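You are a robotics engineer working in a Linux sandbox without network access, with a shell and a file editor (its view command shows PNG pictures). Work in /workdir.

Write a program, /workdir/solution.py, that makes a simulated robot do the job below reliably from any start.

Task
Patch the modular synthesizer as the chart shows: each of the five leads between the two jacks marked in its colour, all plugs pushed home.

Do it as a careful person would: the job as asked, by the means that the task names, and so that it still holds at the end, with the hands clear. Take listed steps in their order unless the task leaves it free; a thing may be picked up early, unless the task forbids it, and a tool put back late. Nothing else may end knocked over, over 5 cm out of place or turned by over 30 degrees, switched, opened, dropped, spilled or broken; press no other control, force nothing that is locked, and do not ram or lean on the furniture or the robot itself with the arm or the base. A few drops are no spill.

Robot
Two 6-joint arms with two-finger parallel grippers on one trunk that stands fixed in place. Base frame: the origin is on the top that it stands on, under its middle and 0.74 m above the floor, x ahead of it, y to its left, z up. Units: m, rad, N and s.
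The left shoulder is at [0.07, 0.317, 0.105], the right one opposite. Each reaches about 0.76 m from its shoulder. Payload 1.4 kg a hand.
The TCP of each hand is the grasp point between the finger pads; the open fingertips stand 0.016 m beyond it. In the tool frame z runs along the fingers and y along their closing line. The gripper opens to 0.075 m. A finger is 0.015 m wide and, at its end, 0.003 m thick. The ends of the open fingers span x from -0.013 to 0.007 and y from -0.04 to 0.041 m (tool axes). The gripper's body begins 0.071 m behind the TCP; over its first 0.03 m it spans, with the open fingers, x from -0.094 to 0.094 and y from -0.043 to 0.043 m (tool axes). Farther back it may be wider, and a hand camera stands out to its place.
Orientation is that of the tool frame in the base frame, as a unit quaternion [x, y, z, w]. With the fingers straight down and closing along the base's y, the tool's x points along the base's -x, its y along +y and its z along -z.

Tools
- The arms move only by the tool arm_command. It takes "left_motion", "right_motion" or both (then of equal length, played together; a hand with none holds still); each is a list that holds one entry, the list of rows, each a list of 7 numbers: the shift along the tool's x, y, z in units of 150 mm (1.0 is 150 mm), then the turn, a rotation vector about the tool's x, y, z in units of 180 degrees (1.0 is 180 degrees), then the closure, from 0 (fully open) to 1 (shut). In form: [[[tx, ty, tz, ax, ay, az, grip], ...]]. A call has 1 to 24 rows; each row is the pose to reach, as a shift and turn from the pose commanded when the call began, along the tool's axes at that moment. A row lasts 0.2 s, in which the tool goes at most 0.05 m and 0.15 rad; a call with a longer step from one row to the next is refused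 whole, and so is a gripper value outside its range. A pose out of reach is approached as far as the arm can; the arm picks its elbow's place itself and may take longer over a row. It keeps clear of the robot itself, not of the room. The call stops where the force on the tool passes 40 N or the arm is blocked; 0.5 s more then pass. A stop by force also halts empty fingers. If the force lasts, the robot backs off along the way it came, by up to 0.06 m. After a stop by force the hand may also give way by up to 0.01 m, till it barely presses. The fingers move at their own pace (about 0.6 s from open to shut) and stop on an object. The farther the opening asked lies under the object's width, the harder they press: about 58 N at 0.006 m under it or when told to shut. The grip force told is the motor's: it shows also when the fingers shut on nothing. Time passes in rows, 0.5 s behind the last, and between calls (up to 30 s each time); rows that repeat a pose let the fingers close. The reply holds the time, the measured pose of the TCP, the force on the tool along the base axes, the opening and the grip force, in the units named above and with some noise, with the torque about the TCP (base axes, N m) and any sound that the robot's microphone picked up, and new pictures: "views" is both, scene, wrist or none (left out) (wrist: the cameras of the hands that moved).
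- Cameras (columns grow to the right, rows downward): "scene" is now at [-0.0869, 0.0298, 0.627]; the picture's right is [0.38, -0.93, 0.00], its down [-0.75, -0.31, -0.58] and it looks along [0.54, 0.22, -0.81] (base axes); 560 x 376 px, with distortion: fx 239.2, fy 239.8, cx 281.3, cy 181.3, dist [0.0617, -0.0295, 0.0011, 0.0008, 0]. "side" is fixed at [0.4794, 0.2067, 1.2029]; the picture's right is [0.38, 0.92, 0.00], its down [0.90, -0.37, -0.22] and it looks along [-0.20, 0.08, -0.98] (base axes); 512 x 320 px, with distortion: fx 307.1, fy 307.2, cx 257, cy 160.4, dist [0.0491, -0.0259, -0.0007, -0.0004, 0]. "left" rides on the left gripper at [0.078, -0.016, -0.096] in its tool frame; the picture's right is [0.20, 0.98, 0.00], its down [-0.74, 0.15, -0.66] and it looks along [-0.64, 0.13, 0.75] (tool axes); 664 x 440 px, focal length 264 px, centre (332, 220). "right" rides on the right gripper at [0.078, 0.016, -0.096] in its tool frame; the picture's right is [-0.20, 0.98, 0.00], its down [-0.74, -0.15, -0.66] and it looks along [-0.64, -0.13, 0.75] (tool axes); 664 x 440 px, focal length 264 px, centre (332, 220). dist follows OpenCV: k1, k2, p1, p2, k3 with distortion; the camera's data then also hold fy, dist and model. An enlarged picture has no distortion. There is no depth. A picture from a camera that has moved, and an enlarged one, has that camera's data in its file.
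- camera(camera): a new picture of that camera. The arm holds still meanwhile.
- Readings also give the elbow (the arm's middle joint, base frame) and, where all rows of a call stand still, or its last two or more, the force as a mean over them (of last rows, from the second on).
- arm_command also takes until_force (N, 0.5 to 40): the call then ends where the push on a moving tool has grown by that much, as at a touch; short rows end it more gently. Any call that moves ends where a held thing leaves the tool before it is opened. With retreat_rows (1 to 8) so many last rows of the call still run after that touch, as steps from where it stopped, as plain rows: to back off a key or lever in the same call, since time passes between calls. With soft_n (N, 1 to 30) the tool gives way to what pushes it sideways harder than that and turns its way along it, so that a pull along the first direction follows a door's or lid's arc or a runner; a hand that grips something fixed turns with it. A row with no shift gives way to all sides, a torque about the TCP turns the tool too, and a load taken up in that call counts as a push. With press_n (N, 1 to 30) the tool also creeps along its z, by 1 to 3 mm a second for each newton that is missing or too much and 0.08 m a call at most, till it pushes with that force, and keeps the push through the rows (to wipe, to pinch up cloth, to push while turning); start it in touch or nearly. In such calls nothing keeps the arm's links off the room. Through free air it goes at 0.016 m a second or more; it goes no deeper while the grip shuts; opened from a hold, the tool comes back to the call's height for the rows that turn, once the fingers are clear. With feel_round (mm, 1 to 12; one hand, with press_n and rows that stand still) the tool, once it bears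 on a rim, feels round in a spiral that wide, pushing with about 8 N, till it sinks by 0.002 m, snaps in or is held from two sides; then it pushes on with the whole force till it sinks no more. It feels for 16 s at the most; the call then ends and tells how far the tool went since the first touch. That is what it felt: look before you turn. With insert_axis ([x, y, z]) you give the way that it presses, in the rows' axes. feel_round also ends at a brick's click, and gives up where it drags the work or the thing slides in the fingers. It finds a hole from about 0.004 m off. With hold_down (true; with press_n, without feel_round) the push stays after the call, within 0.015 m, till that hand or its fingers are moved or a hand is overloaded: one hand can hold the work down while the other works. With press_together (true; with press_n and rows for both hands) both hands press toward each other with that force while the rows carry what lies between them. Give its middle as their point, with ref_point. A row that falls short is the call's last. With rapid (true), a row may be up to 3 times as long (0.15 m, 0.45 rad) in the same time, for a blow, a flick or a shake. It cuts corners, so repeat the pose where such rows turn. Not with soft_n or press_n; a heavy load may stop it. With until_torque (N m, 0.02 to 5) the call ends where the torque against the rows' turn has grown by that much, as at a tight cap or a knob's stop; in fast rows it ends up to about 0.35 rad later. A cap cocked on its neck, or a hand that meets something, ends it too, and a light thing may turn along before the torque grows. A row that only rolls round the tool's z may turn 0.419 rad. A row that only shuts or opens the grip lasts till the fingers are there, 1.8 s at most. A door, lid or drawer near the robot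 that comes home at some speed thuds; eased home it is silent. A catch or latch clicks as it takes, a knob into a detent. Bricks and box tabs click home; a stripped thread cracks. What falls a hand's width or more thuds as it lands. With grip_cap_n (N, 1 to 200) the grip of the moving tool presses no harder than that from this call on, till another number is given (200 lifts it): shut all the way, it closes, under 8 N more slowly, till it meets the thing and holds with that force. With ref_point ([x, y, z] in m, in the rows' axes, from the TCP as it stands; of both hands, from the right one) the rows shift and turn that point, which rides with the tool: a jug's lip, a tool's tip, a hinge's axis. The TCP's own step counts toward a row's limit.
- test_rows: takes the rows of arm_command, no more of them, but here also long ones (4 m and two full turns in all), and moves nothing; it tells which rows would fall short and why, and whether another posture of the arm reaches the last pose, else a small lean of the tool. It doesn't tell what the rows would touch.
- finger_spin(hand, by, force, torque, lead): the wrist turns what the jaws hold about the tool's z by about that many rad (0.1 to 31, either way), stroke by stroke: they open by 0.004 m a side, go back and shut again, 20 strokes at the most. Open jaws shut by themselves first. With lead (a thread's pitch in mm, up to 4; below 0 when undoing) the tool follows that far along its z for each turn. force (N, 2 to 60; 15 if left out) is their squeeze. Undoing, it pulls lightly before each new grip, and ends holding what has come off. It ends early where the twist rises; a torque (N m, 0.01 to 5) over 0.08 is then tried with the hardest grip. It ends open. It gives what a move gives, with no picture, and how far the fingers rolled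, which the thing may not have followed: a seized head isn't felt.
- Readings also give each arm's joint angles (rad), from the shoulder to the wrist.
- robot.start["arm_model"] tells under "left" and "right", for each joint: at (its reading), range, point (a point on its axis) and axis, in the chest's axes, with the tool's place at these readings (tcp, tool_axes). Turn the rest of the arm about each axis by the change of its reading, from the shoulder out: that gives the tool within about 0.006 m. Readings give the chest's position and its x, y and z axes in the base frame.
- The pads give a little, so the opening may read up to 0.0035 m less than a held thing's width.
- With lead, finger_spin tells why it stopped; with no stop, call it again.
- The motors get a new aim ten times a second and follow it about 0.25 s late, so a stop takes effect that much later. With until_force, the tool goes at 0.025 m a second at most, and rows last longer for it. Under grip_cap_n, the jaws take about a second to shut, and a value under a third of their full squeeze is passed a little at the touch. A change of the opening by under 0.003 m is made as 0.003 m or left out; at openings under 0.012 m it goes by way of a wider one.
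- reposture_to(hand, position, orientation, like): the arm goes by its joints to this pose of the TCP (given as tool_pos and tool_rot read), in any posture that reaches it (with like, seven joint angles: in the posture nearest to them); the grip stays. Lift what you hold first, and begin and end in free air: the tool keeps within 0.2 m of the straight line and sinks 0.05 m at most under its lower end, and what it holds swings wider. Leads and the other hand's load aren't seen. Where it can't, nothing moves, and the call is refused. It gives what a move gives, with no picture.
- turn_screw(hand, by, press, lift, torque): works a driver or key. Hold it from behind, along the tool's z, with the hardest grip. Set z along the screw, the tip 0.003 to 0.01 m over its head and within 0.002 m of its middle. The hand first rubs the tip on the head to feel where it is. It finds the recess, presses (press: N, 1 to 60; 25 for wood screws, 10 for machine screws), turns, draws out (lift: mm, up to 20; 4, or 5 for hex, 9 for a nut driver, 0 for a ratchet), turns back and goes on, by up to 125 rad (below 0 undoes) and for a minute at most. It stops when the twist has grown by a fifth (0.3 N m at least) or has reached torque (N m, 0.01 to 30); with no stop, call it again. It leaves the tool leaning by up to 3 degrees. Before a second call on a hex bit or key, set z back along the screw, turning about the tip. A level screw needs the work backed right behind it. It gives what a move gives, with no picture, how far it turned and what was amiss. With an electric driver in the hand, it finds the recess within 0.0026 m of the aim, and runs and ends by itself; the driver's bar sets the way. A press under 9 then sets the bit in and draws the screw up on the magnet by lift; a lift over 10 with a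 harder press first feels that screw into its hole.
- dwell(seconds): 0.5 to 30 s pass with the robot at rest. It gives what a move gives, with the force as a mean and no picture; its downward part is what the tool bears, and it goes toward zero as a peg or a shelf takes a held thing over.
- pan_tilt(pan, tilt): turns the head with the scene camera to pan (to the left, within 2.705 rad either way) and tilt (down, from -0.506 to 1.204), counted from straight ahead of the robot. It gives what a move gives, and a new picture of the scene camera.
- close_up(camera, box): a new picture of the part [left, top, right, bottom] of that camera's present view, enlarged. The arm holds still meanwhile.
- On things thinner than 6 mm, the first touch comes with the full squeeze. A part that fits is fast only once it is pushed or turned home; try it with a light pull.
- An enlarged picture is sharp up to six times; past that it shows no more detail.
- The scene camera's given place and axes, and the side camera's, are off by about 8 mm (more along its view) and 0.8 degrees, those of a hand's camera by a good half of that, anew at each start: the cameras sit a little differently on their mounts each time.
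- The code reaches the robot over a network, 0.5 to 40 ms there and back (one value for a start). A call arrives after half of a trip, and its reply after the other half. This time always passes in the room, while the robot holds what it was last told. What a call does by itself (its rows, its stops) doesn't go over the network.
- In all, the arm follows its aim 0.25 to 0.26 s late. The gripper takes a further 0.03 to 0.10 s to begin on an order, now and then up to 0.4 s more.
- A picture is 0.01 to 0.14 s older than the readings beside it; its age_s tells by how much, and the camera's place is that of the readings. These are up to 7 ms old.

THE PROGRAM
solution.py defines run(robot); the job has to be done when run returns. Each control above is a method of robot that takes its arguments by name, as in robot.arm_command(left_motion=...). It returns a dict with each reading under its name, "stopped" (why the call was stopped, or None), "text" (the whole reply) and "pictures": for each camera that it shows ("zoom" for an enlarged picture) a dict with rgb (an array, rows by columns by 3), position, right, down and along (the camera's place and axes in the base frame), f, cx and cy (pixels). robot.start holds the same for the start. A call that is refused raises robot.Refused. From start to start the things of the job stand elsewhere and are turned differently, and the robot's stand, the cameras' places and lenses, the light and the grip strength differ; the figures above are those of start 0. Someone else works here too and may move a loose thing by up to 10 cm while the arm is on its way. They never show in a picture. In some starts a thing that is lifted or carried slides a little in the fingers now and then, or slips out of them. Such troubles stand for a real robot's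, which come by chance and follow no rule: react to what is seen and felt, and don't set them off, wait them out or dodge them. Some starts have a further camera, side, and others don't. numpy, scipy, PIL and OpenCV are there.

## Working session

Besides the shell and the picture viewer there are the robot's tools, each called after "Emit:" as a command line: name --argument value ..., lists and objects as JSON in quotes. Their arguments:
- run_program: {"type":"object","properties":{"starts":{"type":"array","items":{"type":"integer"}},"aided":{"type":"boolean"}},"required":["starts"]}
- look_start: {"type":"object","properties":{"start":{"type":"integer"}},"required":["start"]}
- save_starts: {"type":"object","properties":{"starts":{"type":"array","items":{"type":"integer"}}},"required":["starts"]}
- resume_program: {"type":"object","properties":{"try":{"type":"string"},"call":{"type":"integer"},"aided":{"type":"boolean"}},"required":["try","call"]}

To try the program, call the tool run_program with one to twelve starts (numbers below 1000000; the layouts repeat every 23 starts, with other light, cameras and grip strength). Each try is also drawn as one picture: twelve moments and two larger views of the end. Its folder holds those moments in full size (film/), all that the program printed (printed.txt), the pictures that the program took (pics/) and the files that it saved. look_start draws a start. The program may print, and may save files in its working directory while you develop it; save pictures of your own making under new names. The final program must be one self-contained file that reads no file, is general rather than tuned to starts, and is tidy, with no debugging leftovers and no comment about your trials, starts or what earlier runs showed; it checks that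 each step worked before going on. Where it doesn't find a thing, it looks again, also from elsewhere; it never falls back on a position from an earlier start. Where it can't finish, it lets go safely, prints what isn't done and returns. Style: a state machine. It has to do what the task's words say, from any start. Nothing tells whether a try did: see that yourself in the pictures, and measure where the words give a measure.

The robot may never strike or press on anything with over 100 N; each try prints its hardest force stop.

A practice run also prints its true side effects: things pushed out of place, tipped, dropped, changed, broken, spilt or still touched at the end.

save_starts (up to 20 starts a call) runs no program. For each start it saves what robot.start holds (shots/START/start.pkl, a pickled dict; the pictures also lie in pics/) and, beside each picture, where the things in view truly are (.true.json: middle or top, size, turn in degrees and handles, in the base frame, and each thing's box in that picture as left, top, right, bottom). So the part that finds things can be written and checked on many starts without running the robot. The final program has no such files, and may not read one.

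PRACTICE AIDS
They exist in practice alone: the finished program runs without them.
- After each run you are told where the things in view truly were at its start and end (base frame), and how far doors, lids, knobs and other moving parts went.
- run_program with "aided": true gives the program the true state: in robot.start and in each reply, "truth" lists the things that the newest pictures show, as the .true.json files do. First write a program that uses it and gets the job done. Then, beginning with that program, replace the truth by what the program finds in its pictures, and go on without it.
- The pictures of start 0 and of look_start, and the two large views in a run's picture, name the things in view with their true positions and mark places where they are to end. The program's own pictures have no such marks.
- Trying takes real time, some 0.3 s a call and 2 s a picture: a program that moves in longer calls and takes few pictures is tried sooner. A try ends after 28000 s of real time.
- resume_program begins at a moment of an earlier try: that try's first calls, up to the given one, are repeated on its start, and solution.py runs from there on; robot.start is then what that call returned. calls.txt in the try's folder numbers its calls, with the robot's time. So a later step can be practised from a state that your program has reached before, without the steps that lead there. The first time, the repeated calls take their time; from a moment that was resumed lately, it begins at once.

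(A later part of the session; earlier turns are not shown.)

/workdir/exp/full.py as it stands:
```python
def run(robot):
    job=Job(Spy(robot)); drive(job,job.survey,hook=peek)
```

```bash
cd /workdir && f=runs/013_start0/log.txt; grep "^==" $f | awk '{printf "%s:%s ",$2,$5}'; echo; grep -n "FAILED\|heard" $f | cut -c1-260 | head; sed -n '/== push/,/== choose/p' $f | cut -c1-170;  grep "loose\|drop" $f | cut -c1-200| head -30; tail -8 $f | cut -c1-260
```

```text
survey:0 choose_lead:3 search:3 approach:4 take:12 turn_plug:16 carry:23 g:25 push:33 let_go:730 choose_lead:733 search:733 approach:734 search:738 
65:    l FAILED t59.0 p [0.196 0.322 0.115] z [ 0.33 -0.13 -0.93] f156 err [0. 0. 0.] F [-0.2 -1.1  1.1] o 0.0123 58.5 stops so far: 1, the hardest at 40 N stopped in row 2 (left hand): the force on the tool passed its limit at 40 N (the readings are from afte
70:    l FAILED t63.9 p [0.195 0.322 0.105] z [ 0.36 -0.13 -0.92] f156 err [0. 0. 0.] F [-6.9  0.  21. ] o 0.0123 58.0 left hand out of reach, approached as far as the arm can: row 2 (row 2: the arm would meet the robot's body; short by 0.003 m and 0.0 rad) st
71:    l FAILED t64.8 p [0.195 0.322 0.105] z [ 0.36 -0.13 -0.92] f156 err [0. 0. 0.] F [-6.6  0.4 22.2] o 0.0123 58.7 left hand out of reach, approached as far as the arm can: row 2 (row 2: the arm would meet the robot's body; short by 0.006 m and 0.0 rad) st
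72:    l FAILED t65.7 p [0.195 0.322 0.105] z [ 0.36 -0.13 -0.92] f156 err [0. 0. 0.] F [-5.9 -0.4 21. ] o 0.0123 58.2 left hand out of reach, approached as far as the arm can: row 2 (row 2: the arm would meet the robot's body; short by 0.006 m and 0.0 rad) st
73:    l FAILED t66.4 p [0.195 0.322 0.105] z [ 0.36 -0.13 -0.92] f156 err [0. 0. 0.] F [-6.1 -0.5 20.9] o 0.0123 58.4 left hand out of reach, approached as far as the arm can: row 1 (row 1: the arm would meet the robot's body; short by 0.003 m and 0.0 rad) st
74:    l FAILED t67.2 p [0.195 0.322 0.105] z [ 0.36 -0.13 -0.92] f156 err [0. 0. 0.] F [-6.5  0.1 20.9] o 0.0123 58.1 left hand out of reach, approached as far as the arm can: row 1 (row 1: the arm would meet the robot's body; short by 0.003 m and 0.0 rad) st
75:    l FAILED t68.1 p [0.195 0.322 0.105] z [ 0.36 -0.13 -0.92] f156 err [0. 0. 0.] F [-5.6 -0.1 21.2] o 0.0123 58.1 left hand out of reach, approached as far as the arm can: row 2 (row 2: the arm would meet the robot's body; short by 0.006 m and 0.0 rad) st
76:    l FAILED t69.0 p [0.195 0.322 0.105] z [ 0.36 -0.13 -0.92] f156 err [0. 0. 0.] F [-6.  -0.1 20.7] o 0.0123 58.0 left hand out of reach, approached as far as the arm can: row 2 (row 2: the arm would meet the robot's body; short by 0.005 m and 0.0 rad) st
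77:    l FAILED t69.7 p [0.195 0.322 0.105] z [ 0.36 -0.13 -0.92] f156 err [0. 0. 0.] F [-6.4  0.1 21.6] o 0.0123 58.3 left hand out of reach, approached as far as the arm can: row 1 (row 1: the arm would meet the robot's body; short by 0.003 m and 0.0 rad) st
78:    l FAILED t70.5 p [0.195 0.322 0.105] z [ 0.36 -0.13 -0.92] f156 err [0. 0. 0.] F [-6.  -0.7 20.9] o 0.0123 58.5 left hand out of reach, approached as far as the arm can: row 1 (row 1: the arm would meet the robot's body; short by 0.003 m and 0.0 rad) st
== push yellow call 33 t52
    l  t54.5 p [0.2   0.322 0.12 ] z [ 0.29 -0.14 -0.95] f156 err [ 0.4 -1.4  6. ] F [-2.2 -0.8  5. ] o 0.0123 57.8
    l  t56.0 p [0.198 0.322 0.116] z [ 0.31 -0.14 -0.94] f156 err [-1.7 -1.9 20.3] F [-3.9 -0.7 21.7] o 0.0123 57.9
    l  t56.9 p [0.196 0.322 0.114] z [ 0.32 -0.14 -0.94] f156 err [-3.3 -2.1 23.5] F [-7.4 -1.6 25.9] o 0.0123 58.0
    l  t57.8 p [0.196 0.322 0.112] z [ 0.33 -0.13 -0.94] f156 err [-3.9 -2.6 28.1] F [-8.  -1.3 31.1] o 0.0123 58.3
    l FAILED t59.0 p [0.196 0.322 0.115] z [ 0.33 -0.13 -0.93] f156 err [0. 0. 0.] F [-0.2 -1.1  1.1] o 0.0123 58.5 stops so far: 1, the hardest at 40 N stopped in row 2 
    l  t60.1 p [0.196 0.322 0.114] z [ 0.34 -0.13 -0.93] f156 err [-0.2  0.1  4.3] F [-1.9 -0.8  9.2] o 0.0123 57.9 stops so far: 1, the hardest at 40 N
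    l  t61.1 p [0.195 0.322 0.11 ] z [ 0.35 -0.13 -0.93] f156 err [-0.7  0.2  6.5] F [-3.3 -0.5 12. ] o 0.0123 58.4 stops so far: 1, the hardest at 40 N
    l  t62.0 p [0.195 0.322 0.108] z [ 0.35 -0.13 -0.93] f156 err [-0.7 -0.3 10.8] F [-5.1  0.  17. ] o 0.0123 57.4 stops so far: 1, the hardest at 40 N
    l  t62.9 p [0.195 0.322 0.106] z [ 0.35 -0.13 -0.93] f156 err [-1.  -0.3 14.8] F [-7.  -0.1 20.8] o 0.0123 57.9 stops so far: 1, the hardest at 40 N
    l FAILED t63.9 p [0.195 0.322 0.105] z [ 0.36 -0.13 -0.92] f156 err [0. 0. 0.] F [-6.9  0.  21. ] o 0.0123 58.0 left hand out of reach, approached as far as the arm c
    l FAILED t64.8 p [0.195 0.322 0.105] z [ 0.36 -0.13 -0.92] f156 err [0. 0. 0.] F [-6.6  0.4 22.2] o 0.0123 58.7 left hand out of reach, approached as far as the arm c
    l FAILED t65.7 p [0.195 0.322 0.105] z [ 0.36 -0.13 -0.92] f156 err [0. 0. 0.] F [-5.9 -0.4 21. ] o 0.0123 58.2 left hand out of reach, approached as far as the arm c
    l FAILED t66.4 p [0.195 0.322 0.105] z [ 0.36 -0.13 -0.92] f156 err [0. 0. 0.] F [-6.1 -0.5 20.9] o 0.0123 58.4 left hand out of reach, approached as far as the arm c
    l FAILED t67.2 p [0.195 0.322 0.105] z [ 0.36 -0.13 -0.92] f156 err [0. 0. 0.] F [-6.5  0.1 20.9] o 0.0123 58.1 left hand out of reach, approached as far as the arm c
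    l FAILED t68.1 p [0.195 0.322 0.105] z [ 0.36 -0.13 -0.92] f156 err [0. 0. 0.] F [-5.6 -0.1 21.2] o 0.0123 58.1 left hand out of reach, approached as far as the arm c
    l FAILED t69.0 p [0.195 0.322 0.105] z [ 0.36 -0.13 -0.92] f156 err [0. 0. 0.] F [-6.  -0.1 20.7] o 0.0123 58.0 left hand out of reach, approached as far as the arm c
    l FAILED t69.7 p [0.195 0.322 0.105] z [ 0.36 -0.13 -0.92] f156 err [0. 0. 0.] F [-6.4  0.1 21.6] o 0.0123 58.3 left hand out of reach, approached as far as the arm c
    l FAILED t70.5 p [0.195 0.322 0.105] z [ 0.36 -0.13 -0.92] f156 err [0. 0. 0.] F [-6.  -0.7 20.9] o 0.0123 58.5 left hand out of reach, approached as far as the arm c
    l FAILED t71.2 p [0.195 0.322 0.105] z [ 0.36 -0.13 -0.92] f156 err [0. 0. 0.] F [-6.  -0.3 21.1] o 0.0123 58.6 left hand out of reach, approached as far as the arm c
    l FAILED t71.9 p [0.195 0.322 0.105] z [ 0.36 -0.13 -0.92] f156 err [0. 0. 0.] F [-5.7 -1.1 20.8] o 0.0123 58.1 left hand out of reach, approached as far as the arm c
    l FAILED t72.8 p [0.195 0.322 0.105] z [ 0.36 -0.13 -0.92] f156 err [0. 0. 0.] F [-6.8  0.2 21.7] o 0.0123 58.1 left hand out of reach, approached as far as the arm c
    l FAILED t73.8 p [0.195 0.322 0.105] z [ 0.36 -0.13 -0.92] f156 err [0. 0. 0.] F [-6.5  0.  20.9] o 0.0123 58.0 left hand out of reach, approached as far as the arm c
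    l FAILED t74.7 p [0.195 0.322 0.105] z [ 0.36 -0.13 -0.92] f156 err [0. 0. 0.] F [-6.7 -0.3 20.8] o 0.0123 58.1 left hand out of reach, approached as far as the arm c
    l FAILED t75.6 p [0.195 0.322 0.105] z [ 0.36 -0.13 -0.92] f156 err [0. 0. 0.] F [-6.6 -0.7 20.4] o 0.0123 57.6 left hand out of reach, approached as far as the arm c
    l FAILED t76.6 p [0.195 0.322 0.105] z [ 0.36 -0.13 -0.92] f156 err [0. 0. 0.] F [-6.2 -0.5 21.4] o 0.0123 57.3 left hand out of reach, approached as far as the arm c
    l FAILED t77.5 p [0.195 0.322 0.105] z [ 0.36 -0.13 -0.92] f156 err [0. 0. 0.] F [-5.1  1.1 21.8] o 0.0123 57.9 left hand out of reach, approached as far as the arm c
    l FAILED t78.4 p [0.195 0.322 0.105] z [ 0.36 -0.13 -0.92] f156 err [0. 0. 0.] F [-6.9 -0.8 21.2] o 0.0123 57.7 left hand out of reach, approached as far as the arm c
    l FAILED t79.3 p [0.195 0.322 0.105] z [ 0.36 -0.13 -0.92] f156 err [0. 0. 0.] F [-6.   0.9 20.2] o 0.0123 57.8 left hand out of reach, approached as far as the arm c
    l FAILED t80.3 p [0.195 0.322 0.105] z [ 0.36 -0.13 -0.92] f156 err [0. 0. 0.] F [-6.4  0.4 21.7] o 0.0123 58.0 left hand out of reach, approached as far as the arm c
    l FAILED t81.2 p [0.195 0.322 0.105] z [ 0.36 -0.13 -0.92] f156 err [0. 0. 0.] F [-7.1 -0.4 21.6] o 0.0123 58.0 left hand out of reach, approached as far as the arm c
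    l FAILED t82.1 p [0.195 0.322 0.105] z [ 0.36 -0.13 -0.93] f156 err [0. 0. 0.] F [-7.7 -0.5 21. ] o 0.0123 58.0 left hand out of reach, approached as far as the arm c
    l FAILED t83.0 p [0.195 0.322 0.105] z [ 0.36 -0.13 -0.93] f156 err [0. 0. 0.] F [-6.5 -0.8 20.3] o 0.0123 58.2 left hand out of reach, approached as far as the arm c
    l FAILED t84.0 p [0.195 0.322 0.105] z [ 0.36 -0.13 -0.93] f156 err [0. 0. 0.] F [-5.7 -0.5 21.3] o 0.0123 58.2 left hand out of reach, approached as far as the arm c
    l FAILED t84.7 p [0.195 0.322 0.105] z [ 0.36 -0.13 -0.93] f156 err [0. 0. 0.] F [-6.2  0.3 21.9] o 0.0123 58.0 left hand out of reach, approached as far as the arm c
    l FAILED t85.6 p [0.195 0.322 0.105] z [ 0.36 -0.13 -0.93] f156 err [0. 0. 0.] F [-6.3 -0.8 21.1] o 0.0123 58.0 left hand out of reach, approached as far as the arm c
    l FAILED t86.3 p [0.195 0.322 0.105] z [ 0.36 -0.13 -0.93] f156 err [0. 0. 0.] F [-6.   0.7 20.8] o 0.0123 57.6 left hand out of reach, approached as far as the arm c
    l FAILED t87.3 p [0.195 0.322 0.105] z [ 0.36 -0.13 -0.93] f156 err [0. 0. 0.] F [-6.4  0.5 21.5] o 0.0123 58.0 left hand out of reach, approached as far as the arm c
    l FAILED t88.0 p [0.195 0.322 0.105] z [ 0.36 -0.13 -0.93] f156 err [0. 0. 0.] F [-6.3 -0.7 21.7] o 0.0123 58.0 left hand out of reach, approached as far as the arm c
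    l FAILED t88.7 p [0.195 0.322 0.105] z [ 0.36 -0.13 -0.93] f156 err [0. 0. 0.] F [-6.2 -0.3 20.8] o 0.0123 58.9 left hand out of reach, approached as far as the arm c
    l FAILED t89.7 p [0.195 0.322 0.105] z [ 0.36 -0.13 -0.93] f156 err [0. 0. 0.] F [-6.4  0.4 20.5] o 0.0123 57.4 left hand out of reach, approached as far as the arm c
    l FAILED t90.6 p [0.195 0.322 0.105] z [ 0.36 -0.13 -0.93] f156 err [0. 0. 0.] F [-6.5 -0.2 20.4] o 0.0123 58.2 left hand out of reach, approached as far as the arm c
    l FAILED t91.3 p [0.195 0.322 0.105] z [ 0.36 -0.13 -0.93] f156 err [0. 0. 0.] F [-6.6  0.4 20.1] o 0.0123 57.9 left hand out of reach, approached as far as the arm c
    l FAILED t92.0 p [0.195 0.322 0.105] z [ 0.36 -0.13 -0.93] f156 err [0. 0. 0.] F [-6.  -0.4 20.5] o 0.0123 58.2 left hand out of reach, approached as far as the arm c
    l FAILED t93.0 p [0.195 0.322 0.105] z [ 0.36 -0.13 -0.93] f156 err [0. 0. 0.] F [-6.  -0.4 21.2] o 0.0123 58.0 left hand out of reach, approached as far as the arm c
    l FAILED t93.9 p [0.195 0.322 0.105] z [ 0.36 -0.13 -0.93] f156 err [0. 0. 0.] F [-7.1 -0.2 21.5] o 0.0123 58.1 left hand out of reach, approached as far as the arm c
    l FAILED t94.6 p [0.195 0.322 0.105] z [ 0.36 -0.13 -0.93] f156 err [0. 0. 0.] F [-6.4 -0.3 21. ] o 0.0123 58.3 left hand out of reach, approached as far as the arm c
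    l FAILED t95.5 p [0.195 0.322 0.105] z [ 0.36 -0.13 -0.93] f156 err [0. 0. 0.] F [-5.2 -0.2 20. ] o 0.0123 57.8 left hand out of reach, approached as far as the arm c
    l FAILED t96.5 p [0.195 0.322 0.105] z [ 0.36 -0.13 -0.93] f156 err [0. 0. 0.] F [-5.8 -0.5 19.5] o 0.0123 57.8 left hand out of reach, approached as far as the arm c
    l FAILED t97.2 p [0.195 0.322 0.105] z [ 0.36 -0.13 -0.93] f156 err [0. 0. 0.] F [-6.1 -0.4 21.7] o 0.0123 58.1 left hand out of reach, approached as far as the arm c
    l FAILED t98.1 p [0.195 0.322 0.105] z [ 0.36 -0.13 -0.93] f156 err [0. 0. 0.] F [-7.   0.7 20.5] o 0.0123 57.8 left hand out of reach, approached as far as the arm c
    l FAILED t99.1 p [0.195 0.322 0.105] z [ 0.36 -0.13 -0.93] f156 err [0. 0. 0.] F [-6.5 -0.7 20.8] o 0.0123 58.3 left hand out of reach, approached as far as the arm c
    l FAILED t99.8 p [0.195 0.322 0.105] z [ 0.36 -0.13 -0.93] f156 err [0. 0. 0.] F [-6.3  0.3 21. ] o 0.0123 58.4 left hand out of reach, approached as far as the arm c
    l FAILED t100.7 p [0.195 0.322 0.105] z [ 0.36 -0.13 -0.93] f156 err [0. 0. 0.] F [-5.8  0.  20. ] o 0.0123 57.9 left hand out of reach, approached as far as the arm 
    l FAILED t101.6 p [0.195 0.322 0.105] z [ 0.36 -0.13 -0.93] f156 err [0. 0. 0.] F [-7.2 -0.9 21.1] o 0.0123 57.6 left hand out of reach, approached as far as the arm 
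    l FAILED t102.6 p [0.195 0.322 0.105] z [ 0.36 -0.13 -0.93] f156 err [0. 0. 0.] F [-6.6 -0.1 21.5] o 0.0123 57.8 left hand out of reach, approached as far as the arm 
    l FAILED t103.5 p [0.195 0.322 0.105] z [ 0.36 -0.13 -0.93] f156 err [0. 0. 0.] F [-5.9 -0.3 20.9] o 0.0123 57.7 left hand out of reach, approached as far as the arm 
    l FAILED t104.4 p [0.195 0.322 0.105] z [ 0.36 -0.13 -0.93] f156 err [0. 0. 0.] F [-5.6  0.5 20.2] o 0.0123 57.9 left hand out of reach, approached as far as the arm 
    l FAILED t105.3 p [0.195 0.322 0.105] z [ 0.36 -0.13 -0.93] f156 err [0. 0. 0.] F [-5.9  0.3 19.9] o 0.0123 57.9 left hand out of reach, approached as far as the arm 
    l FAILED t106.3 p [0.195 0.322 0.105] z [ 0.36 -0.13 -0.93] f156 err [0. 0. 0.] F [-6.3  0.  20. ] o 0.0123 57.9 left hand out of reach, approached as far as the arm 
    l FAILED t107.0 p [0.195 0.322 0.105] z [ 0.36 -0.13 -0.93] f156 err [0. 0. 0.] F [-5.5 -0.3 20.5] o 0.0123 57.5 left hand out of reach, approached as far as the arm 
    l FAILED t107.7 p [0.195 0.322 0.105] z [ 0.36 -0.13 -0.93] f156 err [0. 0. 0.] F [-6.4 -0.1 20.1] o 0.0123 57.9 left hand out of reach, approached as far as the arm 
    l FAILED t108.5 p [0.195 0.322 0.105] z [ 0.36 -0.13 -0.93] f156 err [0. 0. 0.] F [-5.7  0.5 20.1] o 0.0123 57.9 left hand out of reach, approached as far as the arm 
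    l FAILED t109.2 p [0.195 0.322 0.105] z [ 0.36 -0.13 -0.93] f156 err [0. 0. 0.] F [-6.4 -0.2 20.1] o 0.0123 57.5 left hand out of reach, approached as far as the arm 
    l FAILED t110.1 p [0.195 0.322 0.105] z [ 0.36 -0.13 -0.93] f156 err [0. 0. 0.] F [-6.4  0.2 19.4] o 0.0123 58.1 left hand out of reach, approached as far as the arm 
    l FAILED t111.0 p [0.195 0.322 0.105] z [ 0.36 -0.13 -0.93] f156 err [0. 0. 0.] F [-5.9  0.4 20.8] o 0.0123 58.0 left hand out of reach, approached as far as the arm 
    l FAILED t112.0 p [0.195 0.322 0.105] z [ 0.36 -0.13 -0.93] f156 err [0. 0. 0.] F [-5.6 -0.2 20.6] o 0.0123 58.6 left hand out of reach, approached as far as the arm 
    l FAILED t112.7 p [0.195 0.322 0.104] z [ 0.36 -0.13 -0.93] f156 err [0. 0. 0.] F [-6.3  0.3 19.7] o 0.0123 58.2 left hand out of reach, approached as far as the arm 
    l FAILED t113.6 p [0.195 0.322 0.104] z [ 0.36 -0.13 -0.93] f156 err [0. 0. 0.] F [-6.1  0.1 20.3] o 0.0123 58.0 left hand out of reach, approached as far as the arm 
    l FAILED t114.5 p [0.195 0.322 0.104] z [ 0.36 -0.13 -0.93] f156 err [0. 0. 0.] F [-6.2 -1.  19.6] o 0.0123 58.1 left hand out of reach, approached as far as the arm 
    l FAILED t115.5 p [0.195 0.322 0.104] z [ 0.36 -0.13 -0.93] f156 err [0. 0. 0.] F [-5.8 -0.3 20.6] o 0.0123 57.4 left hand out of reach, approached as far as the arm 
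    l FAILED t116.4 p [0.195 0.322 0.104] z [ 0.36 -0.13 -0.93] f156 err [0. 0. 0.] F [-6.1 -0.5 19.9] o 0.0123 57.9 left hand out of reach, approached as far as the arm 
    l FAILED t117.3 p [0.195 0.322 0.104] z [ 0.36 -0.13 -0.93] f156 err [0. 0. 0.] F [-6.7 -0.1 20. ] o 0.0123 58.0 left hand out of reach, approached as far as the arm 
    l FAILED t118.2 p [0.195 0.322 0.104] z [ 0.36 -0.13 -0.93] f156 err [0. 0. 0.] F [-6.4  1.3 20.9] o 0.0123 57.9 left hand out of reach, approached as far as the arm 
    l FAILED t119.2 p [0.195 0.322 0.104] z [ 0.36 -0.13 -0.93] f156 err [0. 0. 0.] F [-6.  -0.2 19.9] o 0.0123 57.7 left hand out of reach, approached as far as the arm 
< truncated lines 87-632 >
...AILED t594.5 p [0.195 0.322 0.097] z [ 0.35 -0.14 -0.93] f156 err [0. 0. 0.] F [-5.9 -1.  17.7] o 0.0123 58.4 left hand out of reach, approached as far as the arm 
    l FAILED t595.5 p [0.195 0.322 0.097] z [ 0.35 -0.14 -0.93] f156 err [0. 0. 0.] F [-5.9 -1.1 18.1] o 0.0123 57.9 left hand out of reach, approached as far as the arm 
    l FAILED t596.4 p [0.195 0.322 0.097] z [ 0.35 -0.14 -0.93] f156 err [0. 0. 0.] F [-6.6 -1.2 17.7] o 0.0123 58.4 left hand out of reach, approached as far as the arm 
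    l FAILED t597.3 p [0.195 0.322 0.097] z [ 0.35 -0.14 -0.93] f156 err [0. 0. 0.] F [-5.7 -0.7 18. ] o 0.0123 57.8 left hand out of reach, approached as far as the arm 
    l FAILED t598.2 p [0.195 0.322 0.097] z [ 0.35 -0.14 -0.93] f156 err [0. 0. 0.] F [-6.6 -1.6 17.5] o 0.0123 58.1 left hand out of reach, approached as far as the arm 
    l FAILED t599.2 p [0.195 0.322 0.097] z [ 0.35 -0.14 -0.93] f156 err [0. 0. 0.] F [-5.8 -0.7 18. ] o 0.0123 58.2 left hand out of reach, approached as far as the arm 
    l FAILED t600.1 p [0.195 0.322 0.097] z [ 0.35 -0.14 -0.93] f156 err [0. 0. 0.] F [-5.4 -0.9 17.9] o 0.0123 58.1 left hand out of reach, approached as far as the arm 
    l FAILED t601.0 p [0.195 0.322 0.097] z [ 0.35 -0.14 -0.93] f156 err [0. 0. 0.] F [-6.  -1.7 17.7] o 0.0123 57.5 left hand out of reach, approached as far as the arm 
    l FAILED t601.9 p [0.195 0.322 0.096] z [ 0.35 -0.14 -0.93] f156 err [0. 0. 0.] F [-6.3 -1.5 17.6] o 0.0123 58.3 left hand out of reach, approached as far as the arm 
    l FAILED t602.7 p [0.195 0.322 0.096] z [ 0.35 -0.14 -0.93] f156 err [0. 0. 0.] F [-5.8  0.  17.7] o 0.0123 57.7 left hand out of reach, approached as far as the arm 
    l FAILED t603.6 p [0.195 0.322 0.096] z [ 0.35 -0.14 -0.93] f156 err [0. 0. 0.] F [-6.  -0.5 17.7] o 0.0123 58.2 left hand out of reach, approached as far as the arm 
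    l FAILED t604.3 p [0.195 0.322 0.096] z [ 0.35 -0.14 -0.93] f156 err [0. 0. 0.] F [-6.  -1.  18.2] o 0.0123 57.8 left hand out of reach, approached as far as the arm 
    l FAILED t605.0 p [0.195 0.322 0.096] z [ 0.35 -0.14 -0.93] f156 err [0. 0. 0.] F [-6.3 -0.8 18.4] o 0.0123 58.2 left hand out of reach, approached as far as the arm 
    l FAILED t606.0 p [0.195 0.322 0.096] z [ 0.35 -0.14 -0.93] f156 err [0. 0. 0.] F [-5.9 -1.  17.4] o 0.0123 57.8 left hand out of reach, approached as far as the arm 
    l FAILED t606.9 p [0.195 0.322 0.096] z [ 0.35 -0.14 -0.93] f156 err [0. 0. 0.] F [-6.2 -0.9 17.5] o 0.0123 57.6 left hand out of reach, approached as far as the arm 
    l FAILED t607.6 p [0.195 0.322 0.096] z [ 0.35 -0.14 -0.93] f156 err [0. 0. 0.] F [-5.2 -0.8 17.9] o 0.0123 58.1 left hand out of reach, approached as far as the arm 
    l FAILED t608.5 p [0.195 0.322 0.096] z [ 0.35 -0.14 -0.93] f156 err [0. 0. 0.] F [-6.2 -0.9 18. ] o 0.0123 58.3 left hand out of reach, approached as far as the arm 
    l FAILED t609.3 p [0.195 0.322 0.096] z [ 0.35 -0.14 -0.93] f156 err [0. 0. 0.] F [-6.1 -0.8 18.3] o 0.0123 58.4 left hand out of reach, approached as far as the arm 
    l FAILED t610.0 p [0.195 0.322 0.096] z [ 0.35 -0.14 -0.93] f156 err [0. 0. 0.] F [-6.1 -0.8 17.7] o 0.0123 58.0 left hand out of reach, approached as far as the arm 
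    l FAILED t610.9 p [0.195 0.322 0.096] z [ 0.35 -0.14 -0.93] f156 err [0. 0. 0.] F [-5.8 -1.4 17.1] o 0.0123 57.7 left hand out of reach, approached as far as the arm 
    l FAILED t611.9 p [0.195 0.322 0.096] z [ 0.35 -0.14 -0.93] f156 err [0. 0. 0.] F [-5.9 -0.6 17.9] o 0.0123 57.9 left hand out of reach, approached as far as the arm 
    l FAILED t612.8 p [0.195 0.322 0.096] z [ 0.35 -0.14 -0.93] f156 err [0. 0. 0.] F [-6.1 -1.3 18.3] o 0.0123 58.2 left hand out of reach, approached as far as the arm 
    l FAILED t613.9 p [0.195 0.322 0.096] z [ 0.35 -0.14 -0.93] f156 err [0. 0. 0.] F [-5.8  0.2 18. ] o 0.0123 57.8 left hand out of reach, approached as far as the arm 
    l FAILED t614.8 p [0.195 0.322 0.096] z [ 0.35 -0.14 -0.93] f156 err [0. 0. 0.] F [-6.3 -1.2 17.4] o 0.0123 57.9 left hand out of reach, approached as far as the arm 
    l FAILED t615.8 p [0.195 0.322 0.096] z [ 0.35 -0.14 -0.93] f156 err [0. 0. 0.] F [-5.5 -0.8 17.7] o 0.0123 58.2 left hand out of reach, approached as far as the arm 
    l FAILED t616.7 p [0.195 0.322 0.096] z [ 0.35 -0.14 -0.93] f156 err [0. 0. 0.] F [-6.4 -1.3 17.3] o 0.0123 58.0 left hand out of reach, approached as far as the arm 
    l FAILED t617.6 p [0.195 0.322 0.096] z [ 0.35 -0.14 -0.93] f156 err [0. 0. 0.] F [-5.5 -0.8 17.9] o 0.0123 58.1 left hand out of reach, approached as far as the arm 
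    l FAILED t618.5 p [0.195 0.322 0.096] z [ 0.35 -0.14 -0.93] f156 err [0. 0. 0.] F [-5.7 -1.  18. ] o 0.0123 57.5 left hand out of reach, approached as far as the arm 
    l FAILED t619.5 p [0.195 0.322 0.096] z [ 0.35 -0.14 -0.93] f156 err [0. 0. 0.] F [-6.1 -1.  18.3] o 0.0123 57.5 left hand out of reach, approached as far as the arm 
    l FAILED t620.4 p [0.195 0.322 0.096] z [ 0.35 -0.14 -0.93] f156 err [0. 0. 0.] F [-5.4 -0.5 17.8] o 0.0123 58.0 left hand out of reach, approached as far as the arm 
    l FAILED t621.3 p [0.195 0.322 0.096] z [ 0.35 -0.14 -0.93] f156 err [0. 0. 0.] F [-5.9 -0.7 16.7] o 0.0123 58.5 left hand out of reach, approached as far as the arm 
    l FAILED t622.1 p [0.195 0.322 0.096] z [ 0.35 -0.14 -0.93] f156 err [0. 0. 0.] F [-5.3 -1.2 17.5] o 0.0123 58.2 left hand out of reach, approached as far as the arm 
    l FAILED t622.8 p [0.195 0.322 0.096] z [ 0.35 -0.14 -0.93] f156 err [0. 0. 0.] F [-6.2 -0.4 17.5] o 0.0123 57.5 left hand out of reach, approached as far as the arm 
    l FAILED t623.5 p [0.195 0.322 0.096] z [ 0.35 -0.14 -0.93] f156 err [0. 0. 0.] F [-5.6 -1.6 17.1] o 0.0123 57.9 left hand out of reach, approached as far as the arm 
    l FAILED t624.4 p [0.195 0.322 0.096] z [ 0.35 -0.14 -0.93] f156 err [0. 0. 0.] F [-5.7 -1.4 18.7] o 0.0123 58.0 left hand out of reach, approached as far as the arm 
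    l FAILED t625.2 p [0.195 0.322 0.096] z [ 0.35 -0.14 -0.93] f156 err [0. 0. 0.] F [-5.4  0.1 17.4] o 0.0123 58.2 left hand out of reach, approached as far as the arm 
    l FAILED t625.9 p [0.195 0.322 0.096] z [ 0.35 -0.14 -0.93] f156 err [0. 0. 0.] F [-5.9 -0.2 17.9] o 0.0123 57.7 left hand out of reach, approached as far as the arm 
    l FAILED t626.8 p [0.195 0.322 0.096] z [ 0.35 -0.14 -0.93] f156 err [0. 0. 0.] F [-5.4 -0.6 17.8] o 0.0123 58.3 left hand out of reach, approached as far as the arm 
    l FAILED t627.8 p [0.195 0.322 0.096] z [ 0.35 -0.14 -0.93] f156 err [0. 0. 0.] F [-5.8 -0.3 17.8] o 0.0123 57.6 left hand out of reach, approached as far as the arm 
    l FAILED t628.7 p [0.195 0.322 0.096] z [ 0.35 -0.14 -0.93] f156 err [0. 0. 0.] F [-4.8 -0.8 16.7] o 0.0123 57.5 left hand out of reach, approached as far as the arm 
    l FAILED t629.6 p [0.195 0.322 0.096] z [ 0.35 -0.14 -0.93] f156 err [0. 0. 0.] F [-6.2 -0.4 18. ] o 0.0123 58.3 left hand out of reach, approached as far as the arm 
    l FAILED t630.5 p [0.195 0.322 0.096] z [ 0.35 -0.14 -0.93] f156 err [0. 0. 0.] F [-5.9 -1.  16.3] o 0.0123 57.9 left hand out of reach, approached as far as the arm 
    l FAILED t631.5 p [0.195 0.322 0.096] z [ 0.35 -0.14 -0.93] f156 err [0. 0. 0.] F [-6.6 -0.7 16.8] o 0.0123 58.3 left hand out of reach, approached as far as the arm 
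    l FAILED t632.4 p [0.195 0.322 0.096] z [ 0.35 -0.14 -0.93] f156 err [0. 0. 0.] F [-6.  -0.5 17.3] o 0.0123 58.0 left hand out of reach, approached as far as the arm 
    l FAILED t633.3 p [0.195 0.322 0.096] z [ 0.35 -0.14 -0.93] f156 err [0. 0. 0.] F [-6.3  0.5 17.9] o 0.0123 58.2 left hand out of reach, approached as far as the arm 
    l FAILED t634.2 p [0.195 0.322 0.096] z [ 0.35 -0.14 -0.93] f156 err [0. 0. 0.] F [-6.5 -0.9 16.1] o 0.0123 57.7 left hand out of reach, approached as far as the arm 
    l FAILED t635.2 p [0.195 0.322 0.096] z [ 0.35 -0.14 -0.93] f156 err [0. 0. 0.] F [-5.9 -0.5 17.3] o 0.0123 57.9 left hand out of reach, approached as far as the arm 
    l FAILED t636.1 p [0.195 0.322 0.096] z [ 0.35 -0.14 -0.93] f156 err [0. 0. 0.] F [-5.7 -1.2 17.4] o 0.0123 57.3 left hand out of reach, approached as far as the arm 
    l FAILED t637.0 p [0.195 0.323 0.096] z [ 0.35 -0.14 -0.93] f156 err [0. 0. 0.] F [-5.8 -0.9 19. ] o 0.0123 58.1 left hand out of reach, approached as far as the arm 
    l FAILED t638.0 p [0.195 0.323 0.096] z [ 0.35 -0.14 -0.93] f156 err [0. 0. 0.] F [-5.7 -0.5 17.4] o 0.0123 58.4 left hand out of reach, approached as far as the arm 
    l FAILED t638.9 p [0.195 0.323 0.096] z [ 0.35 -0.14 -0.93] f156 err [0. 0. 0.] F [-6.7  0.2 17.1] o 0.0123 58.5 left hand out of reach, approached as far as the arm 
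    l FAILED t639.8 p [0.195 0.323 0.096] z [ 0.35 -0.14 -0.93] f156 err [0. 0. 0.] F [-6.2 -0.9 17.3] o 0.0123 58.1 left hand out of reach, approached as far as the arm 
    l FAILED t640.7 p [0.195 0.323 0.096] z [ 0.35 -0.14 -0.93] f156 err [0. 0. 0.] F [-6.3  0.1 17.7] o 0.0123 58.4 left hand out of reach, approached as far as the arm 
    l FAILED t641.6 p [0.195 0.323 0.096] z [ 0.35 -0.14 -0.93] f156 err [0. 0. 0.] F [-5.5 -0.7 17.4] o 0.0123 57.8 left hand out of reach, approached as far as the arm 
    l FAILED t642.6 p [0.195 0.323 0.096] z [ 0.35 -0.14 -0.93] f156 err [0. 0. 0.] F [-5.9 -1.6 16.7] o 0.0123 57.4 left hand out of reach, approached as far as the arm 
    l FAILED t643.7 p [0.195 0.323 0.096] z [ 0.35 -0.14 -0.93] f156 err [0. 0. 0.] F [-5.4 -1.1 17.4] o 0.0123 57.9 left hand out of reach, approached as far as the arm 
    l FAILED t644.6 p [0.195 0.323 0.096] z [ 0.35 -0.14 -0.93] f156 err [0. 0. 0.] F [-6.8 -1.  17.1] o 0.0123 58.1 left hand out of reach, approached as far as the arm 
    l FAILED t645.6 p [0.195 0.323 0.096] z [ 0.35 -0.14 -0.93] f156 err [0. 0. 0.] F [-5.8 -0.6 18. ] o 0.0123 58.5 left hand out of reach, approached as far as the arm 
    l FAILED t646.5 p [0.195 0.323 0.096] z [ 0.35 -0.14 -0.93] f156 err [0. 0. 0.] F [-6.1 -0.6 17.3] o 0.0123 58.2 left hand out of reach, approached as far as the arm 
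    l FAILED t647.2 p [0.195 0.323 0.096] z [ 0.35 -0.14 -0.93] f156 err [0. 0. 0.] F [-6.1 -1.5 17.9] o 0.0123 57.6 left hand out of reach, approached as far as the arm 
    l FAILED t647.9 p [0.195 0.323 0.096] z [ 0.35 -0.14 -0.93] f156 err [0. 0. 0.] F [-6.1 -0.8 17.4] o 0.0123 58.0 left hand out of reach, approached as far as the arm 
    l FAILED t648.9 p [0.195 0.323 0.096] z [ 0.35 -0.14 -0.93] f156 err [0. 0. 0.] F [-5.4 -0.7 17.5] o 0.0123 57.7 left hand out of reach, approached as far as the arm 
    l FAILED t649.6 p [0.195 0.323 0.096] z [ 0.35 -0.14 -0.93] f156 err [0. 0. 0.] F [-5.  -0.8 17.1] o 0.0123 57.7 left hand out of reach, approached as far as the arm 
    l FAILED t650.5 p [0.195 0.323 0.096] z [ 0.35 -0.14 -0.93] f156 err [0. 0. 0.] F [-5.8 -0.3 16.6] o 0.0123 58.2 left hand out of reach, approached as far as the arm 
    l FAILED t651.5 p [0.195 0.323 0.096] z [ 0.35 -0.14 -0.93] f156 err [0. 0. 0.] F [-5.9 -0.3 17. ] o 0.0123 58.0 left hand out of reach, approached as far as the arm 
    l FAILED t652.2 p [0.195 0.323 0.096] z [ 0.35 -0.14 -0.93] f156 err [0. 0. 0.] F [-5.9 -0.6 17.7] o 0.0123 58.0 left hand out of reach, approached as far as the arm 
    l FAILED t653.1 p [0.195 0.323 0.096] z [ 0.35 -0.14 -0.93] f156 err [0. 0. 0.] F [-6.  -0.7 17.5] o 0.0123 58.6 left hand out of reach, approached as far as the arm 
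    l FAILED t653.8 p [0.195 0.323 0.096] z [ 0.35 -0.14 -0.93] f156 err [0. 0. 0.] F [-6.4 -0.8 16.5] o 0.0123 57.9 left hand out of reach, approached as far as the arm 
    l FAILED t654.8 p [0.195 0.323 0.096] z [ 0.35 -0.14 -0.93] f156 err [0. 0. 0.] F [-4.7 -0.7 16.3] o 0.0123 58.0 left hand out of reach, approached as far as the arm 
    l FAILED t655.7 p [0.195 0.323 0.096] z [ 0.35 -0.14 -0.93] f156 err [0. 0. 0.] F [-5.5 -0.3 17. ] o 0.0123 58.3 left hand out of reach, approached as far as the arm 
    l FAILED t656.6 p [0.195 0.323 0.096] z [ 0.35 -0.14 -0.93] f156 err [0. 0. 0.] F [-5.8 -1.8 17.4] o 0.0123 58.5 left hand out of reach, approached as far as the arm 
    l FAILED t657.5 p [0.195 0.323 0.096] z [ 0.35 -0.14 -0.93] f156 err [0. 0. 0.] F [-6.2  0.3 17.1] o 0.0123 57.7 left hand out of reach, approached as far as the arm 
    l FAILED t658.5 p [0.195 0.323 0.096] z [ 0.35 -0.14 -0.93] f156 err [0. 0. 0.] F [-6.6  0.4 17.8] o 0.0123 57.3 left hand out of reach, approached as far as the arm 
    l FAILED t659.4 p [0.195 0.323 0.096] z [ 0.35 -0.14 -0.93] f156 err [0. 0. 0.] F [-5.5 -0.7 16.8] o 0.0123 58.6 left hand out of reach, approached as far as the arm 
    l FAILED t660.3 p [0.195 0.323 0.096] z [ 0.35 -0.14 -0.93] f156 err [0. 0. 0.] F [-5.3  0.  16.3] o 0.0123 58.0 left hand out of reach, approached as far as the arm 
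    l FAILED t661.2 p [0.195 0.323 0.096] z [ 0.35 -0.14 -0.93] f156 err [0. 0. 0.] F [-5.7 -1.1 16.7] o 0.0123 57.6 left hand out of reach, approached as far as the arm 
    l FAILED t662.4 p [0.195 0.323 0.095] z [ 0.35 -0.14 -0.93] f156 err [0. 0. 0.] F [-5.3 -2.2 18.4] o 0.0123 58.0 left hand out of reach, approached as far as the arm 
    l  t663.1 p [0.195 0.323 0.095] z [ 0.35 -0.14 -0.93] f156 err [0.1 0.  0. ] F [-5.2 -1.7 18.9] o 0.0123 57.9 stops so far: 1, the hardest at 40 N
== let_go yellow call 730 t663
    l  t664.0 p [0.2   0.327 0.083] z [ 0.34 -0.13 -0.93] f156 err [  5.    3.8 -11.9] F [0.6 0.3 5.8] o 0.0283 0.1 stops so far: 1, the hardest at 40 N
    l  t666.2 p [0.201 0.324 0.187] z [ 0.39 -0.11 -0.91] f155 err [  6.7   1.  -18.1] F [-0.3  0.1 -1.6] o 0.0283 0.1 stops so far: 1, the hardest at 40 N
      pic call 733 close_up scene ('y', [0.23, 0.087, 0.024], 53) ('y', [0.204, 0.318, 0.074], 1)
== choose_lead yellow call 733 t666
      loose ['yellow [ 0.3007 -0.1378  0.0063] ax[0.02 1.   0.01] dir88 pitch64 s0.65', 'yellow [ 0.2612 -0.1365  0.0063] ax[0.03 1.   0.01] dir88 pitch63 s0.56']
      loose ['yellow [ 0.2998 -0.15    0.0058] ax[ 0.11  0.99 -0.02] dir83 pitch98 s0.90']
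      loose ['yellow [ 0.2601 -0.1455  0.0062] ax[ 0.11  0.99 -0.02] dir83 pitch100 s0.97', 'yellow [ 0.2999 -0.1499  0.0066] ax[ 0.11  0.99 -0.02] dir83 pitch99 s0.76']
      loose ['yellow [0.2479 0.1007 0.007 ] ax[-0.57 -0.82 -0.01] dir-124 pitch-91 s0.65']
      loose []
      pic call 737 close_up left ('y', [0.23, 0.087, 0.024], 53) ('y', [0.204, 0.318, 0.074], 1)
      loose []
      grip False
    l  t674.7 p [0.249 0.085 0.063] z [-0.03  0.23 -0.97] f-126 err [  2.1   3.9 -18.2] F [-0.7  1.1 -0.4] o 0.0333 0.1 stops so far: 1, the hardest at 40 N
== search yellow call 738 t675
      route 16 gap 0.036 top 0.27
    l  t678.5 p [0.299 0.362 0.25 ] z [ 0.46  0.14 -0.88] f-165 err [  7.3  -0.6 -20.3] F [1.1 0.  1.4] o 0.0333 0.0 stops so far: 1, the hardest at 40 N
HITCH the arm did not get there
```

View /workdir/runs/013_start0/film.png

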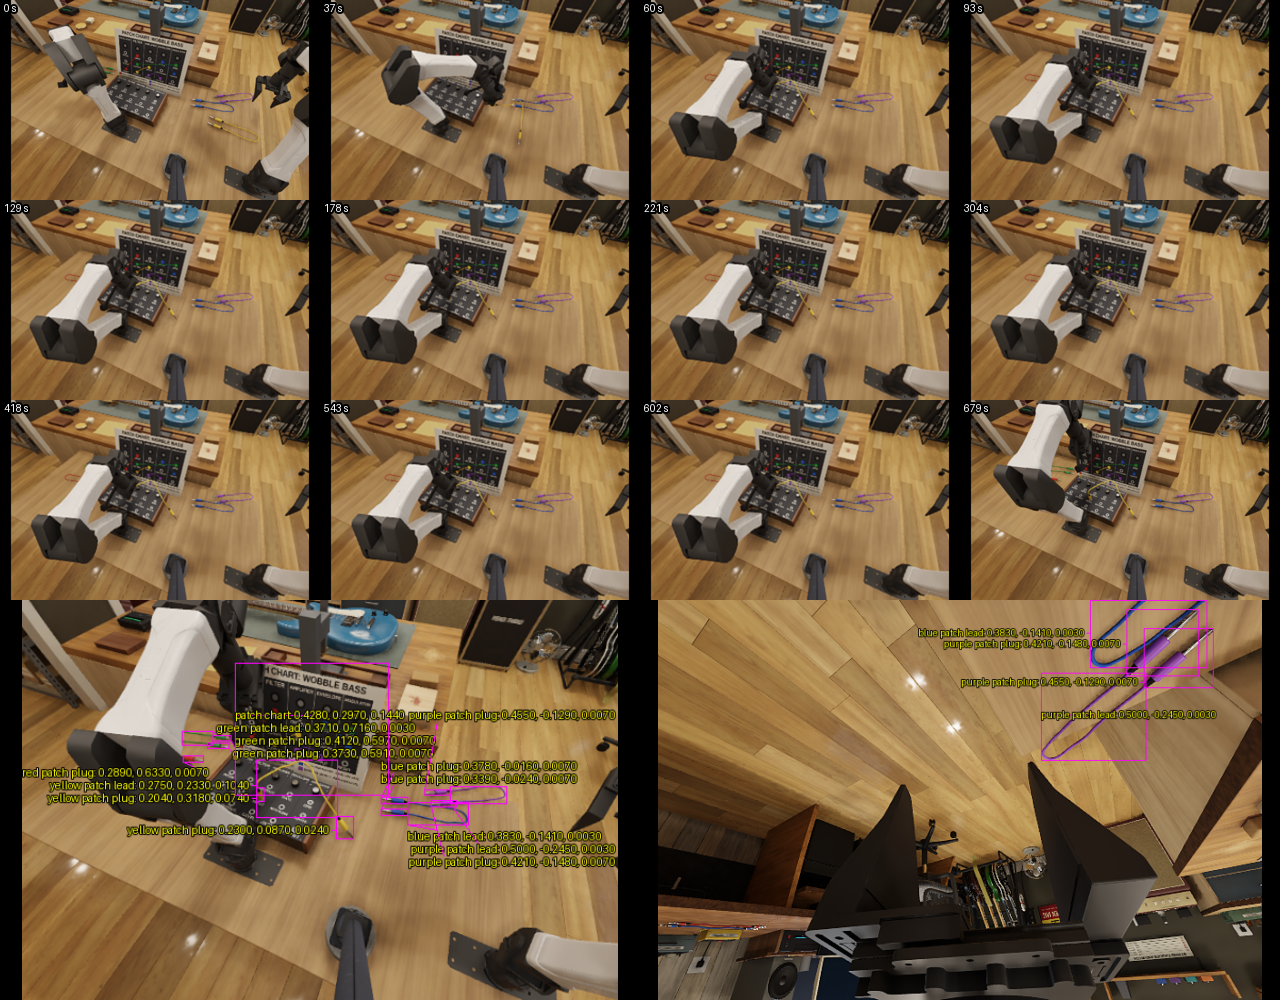

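```bash
cd /workdir && wc -l src/*.py dbg.py exp/full.py && cat build.sh
```

```text
   99 src/a_geom.py
  121 src/b_panel.py
  233 src/c_plug.py
   41 src/d_chart.py
  166 src/e_arm.py
  164 src/f_room.py
  157 src/g_plan.py
  278 src/h_job.py
   55 dbg.py
    2 exp/full.py
 1316 total
#!/bin/bash
# build.sh [exp]  -> solution.py
cd /workdir
if [ -n "$1" ]; then cat src/*.py dbg.py exp/$1.py > solution.py; else cat src/*.py > solution.py; fi
python3 -m py_compile solution.py
```

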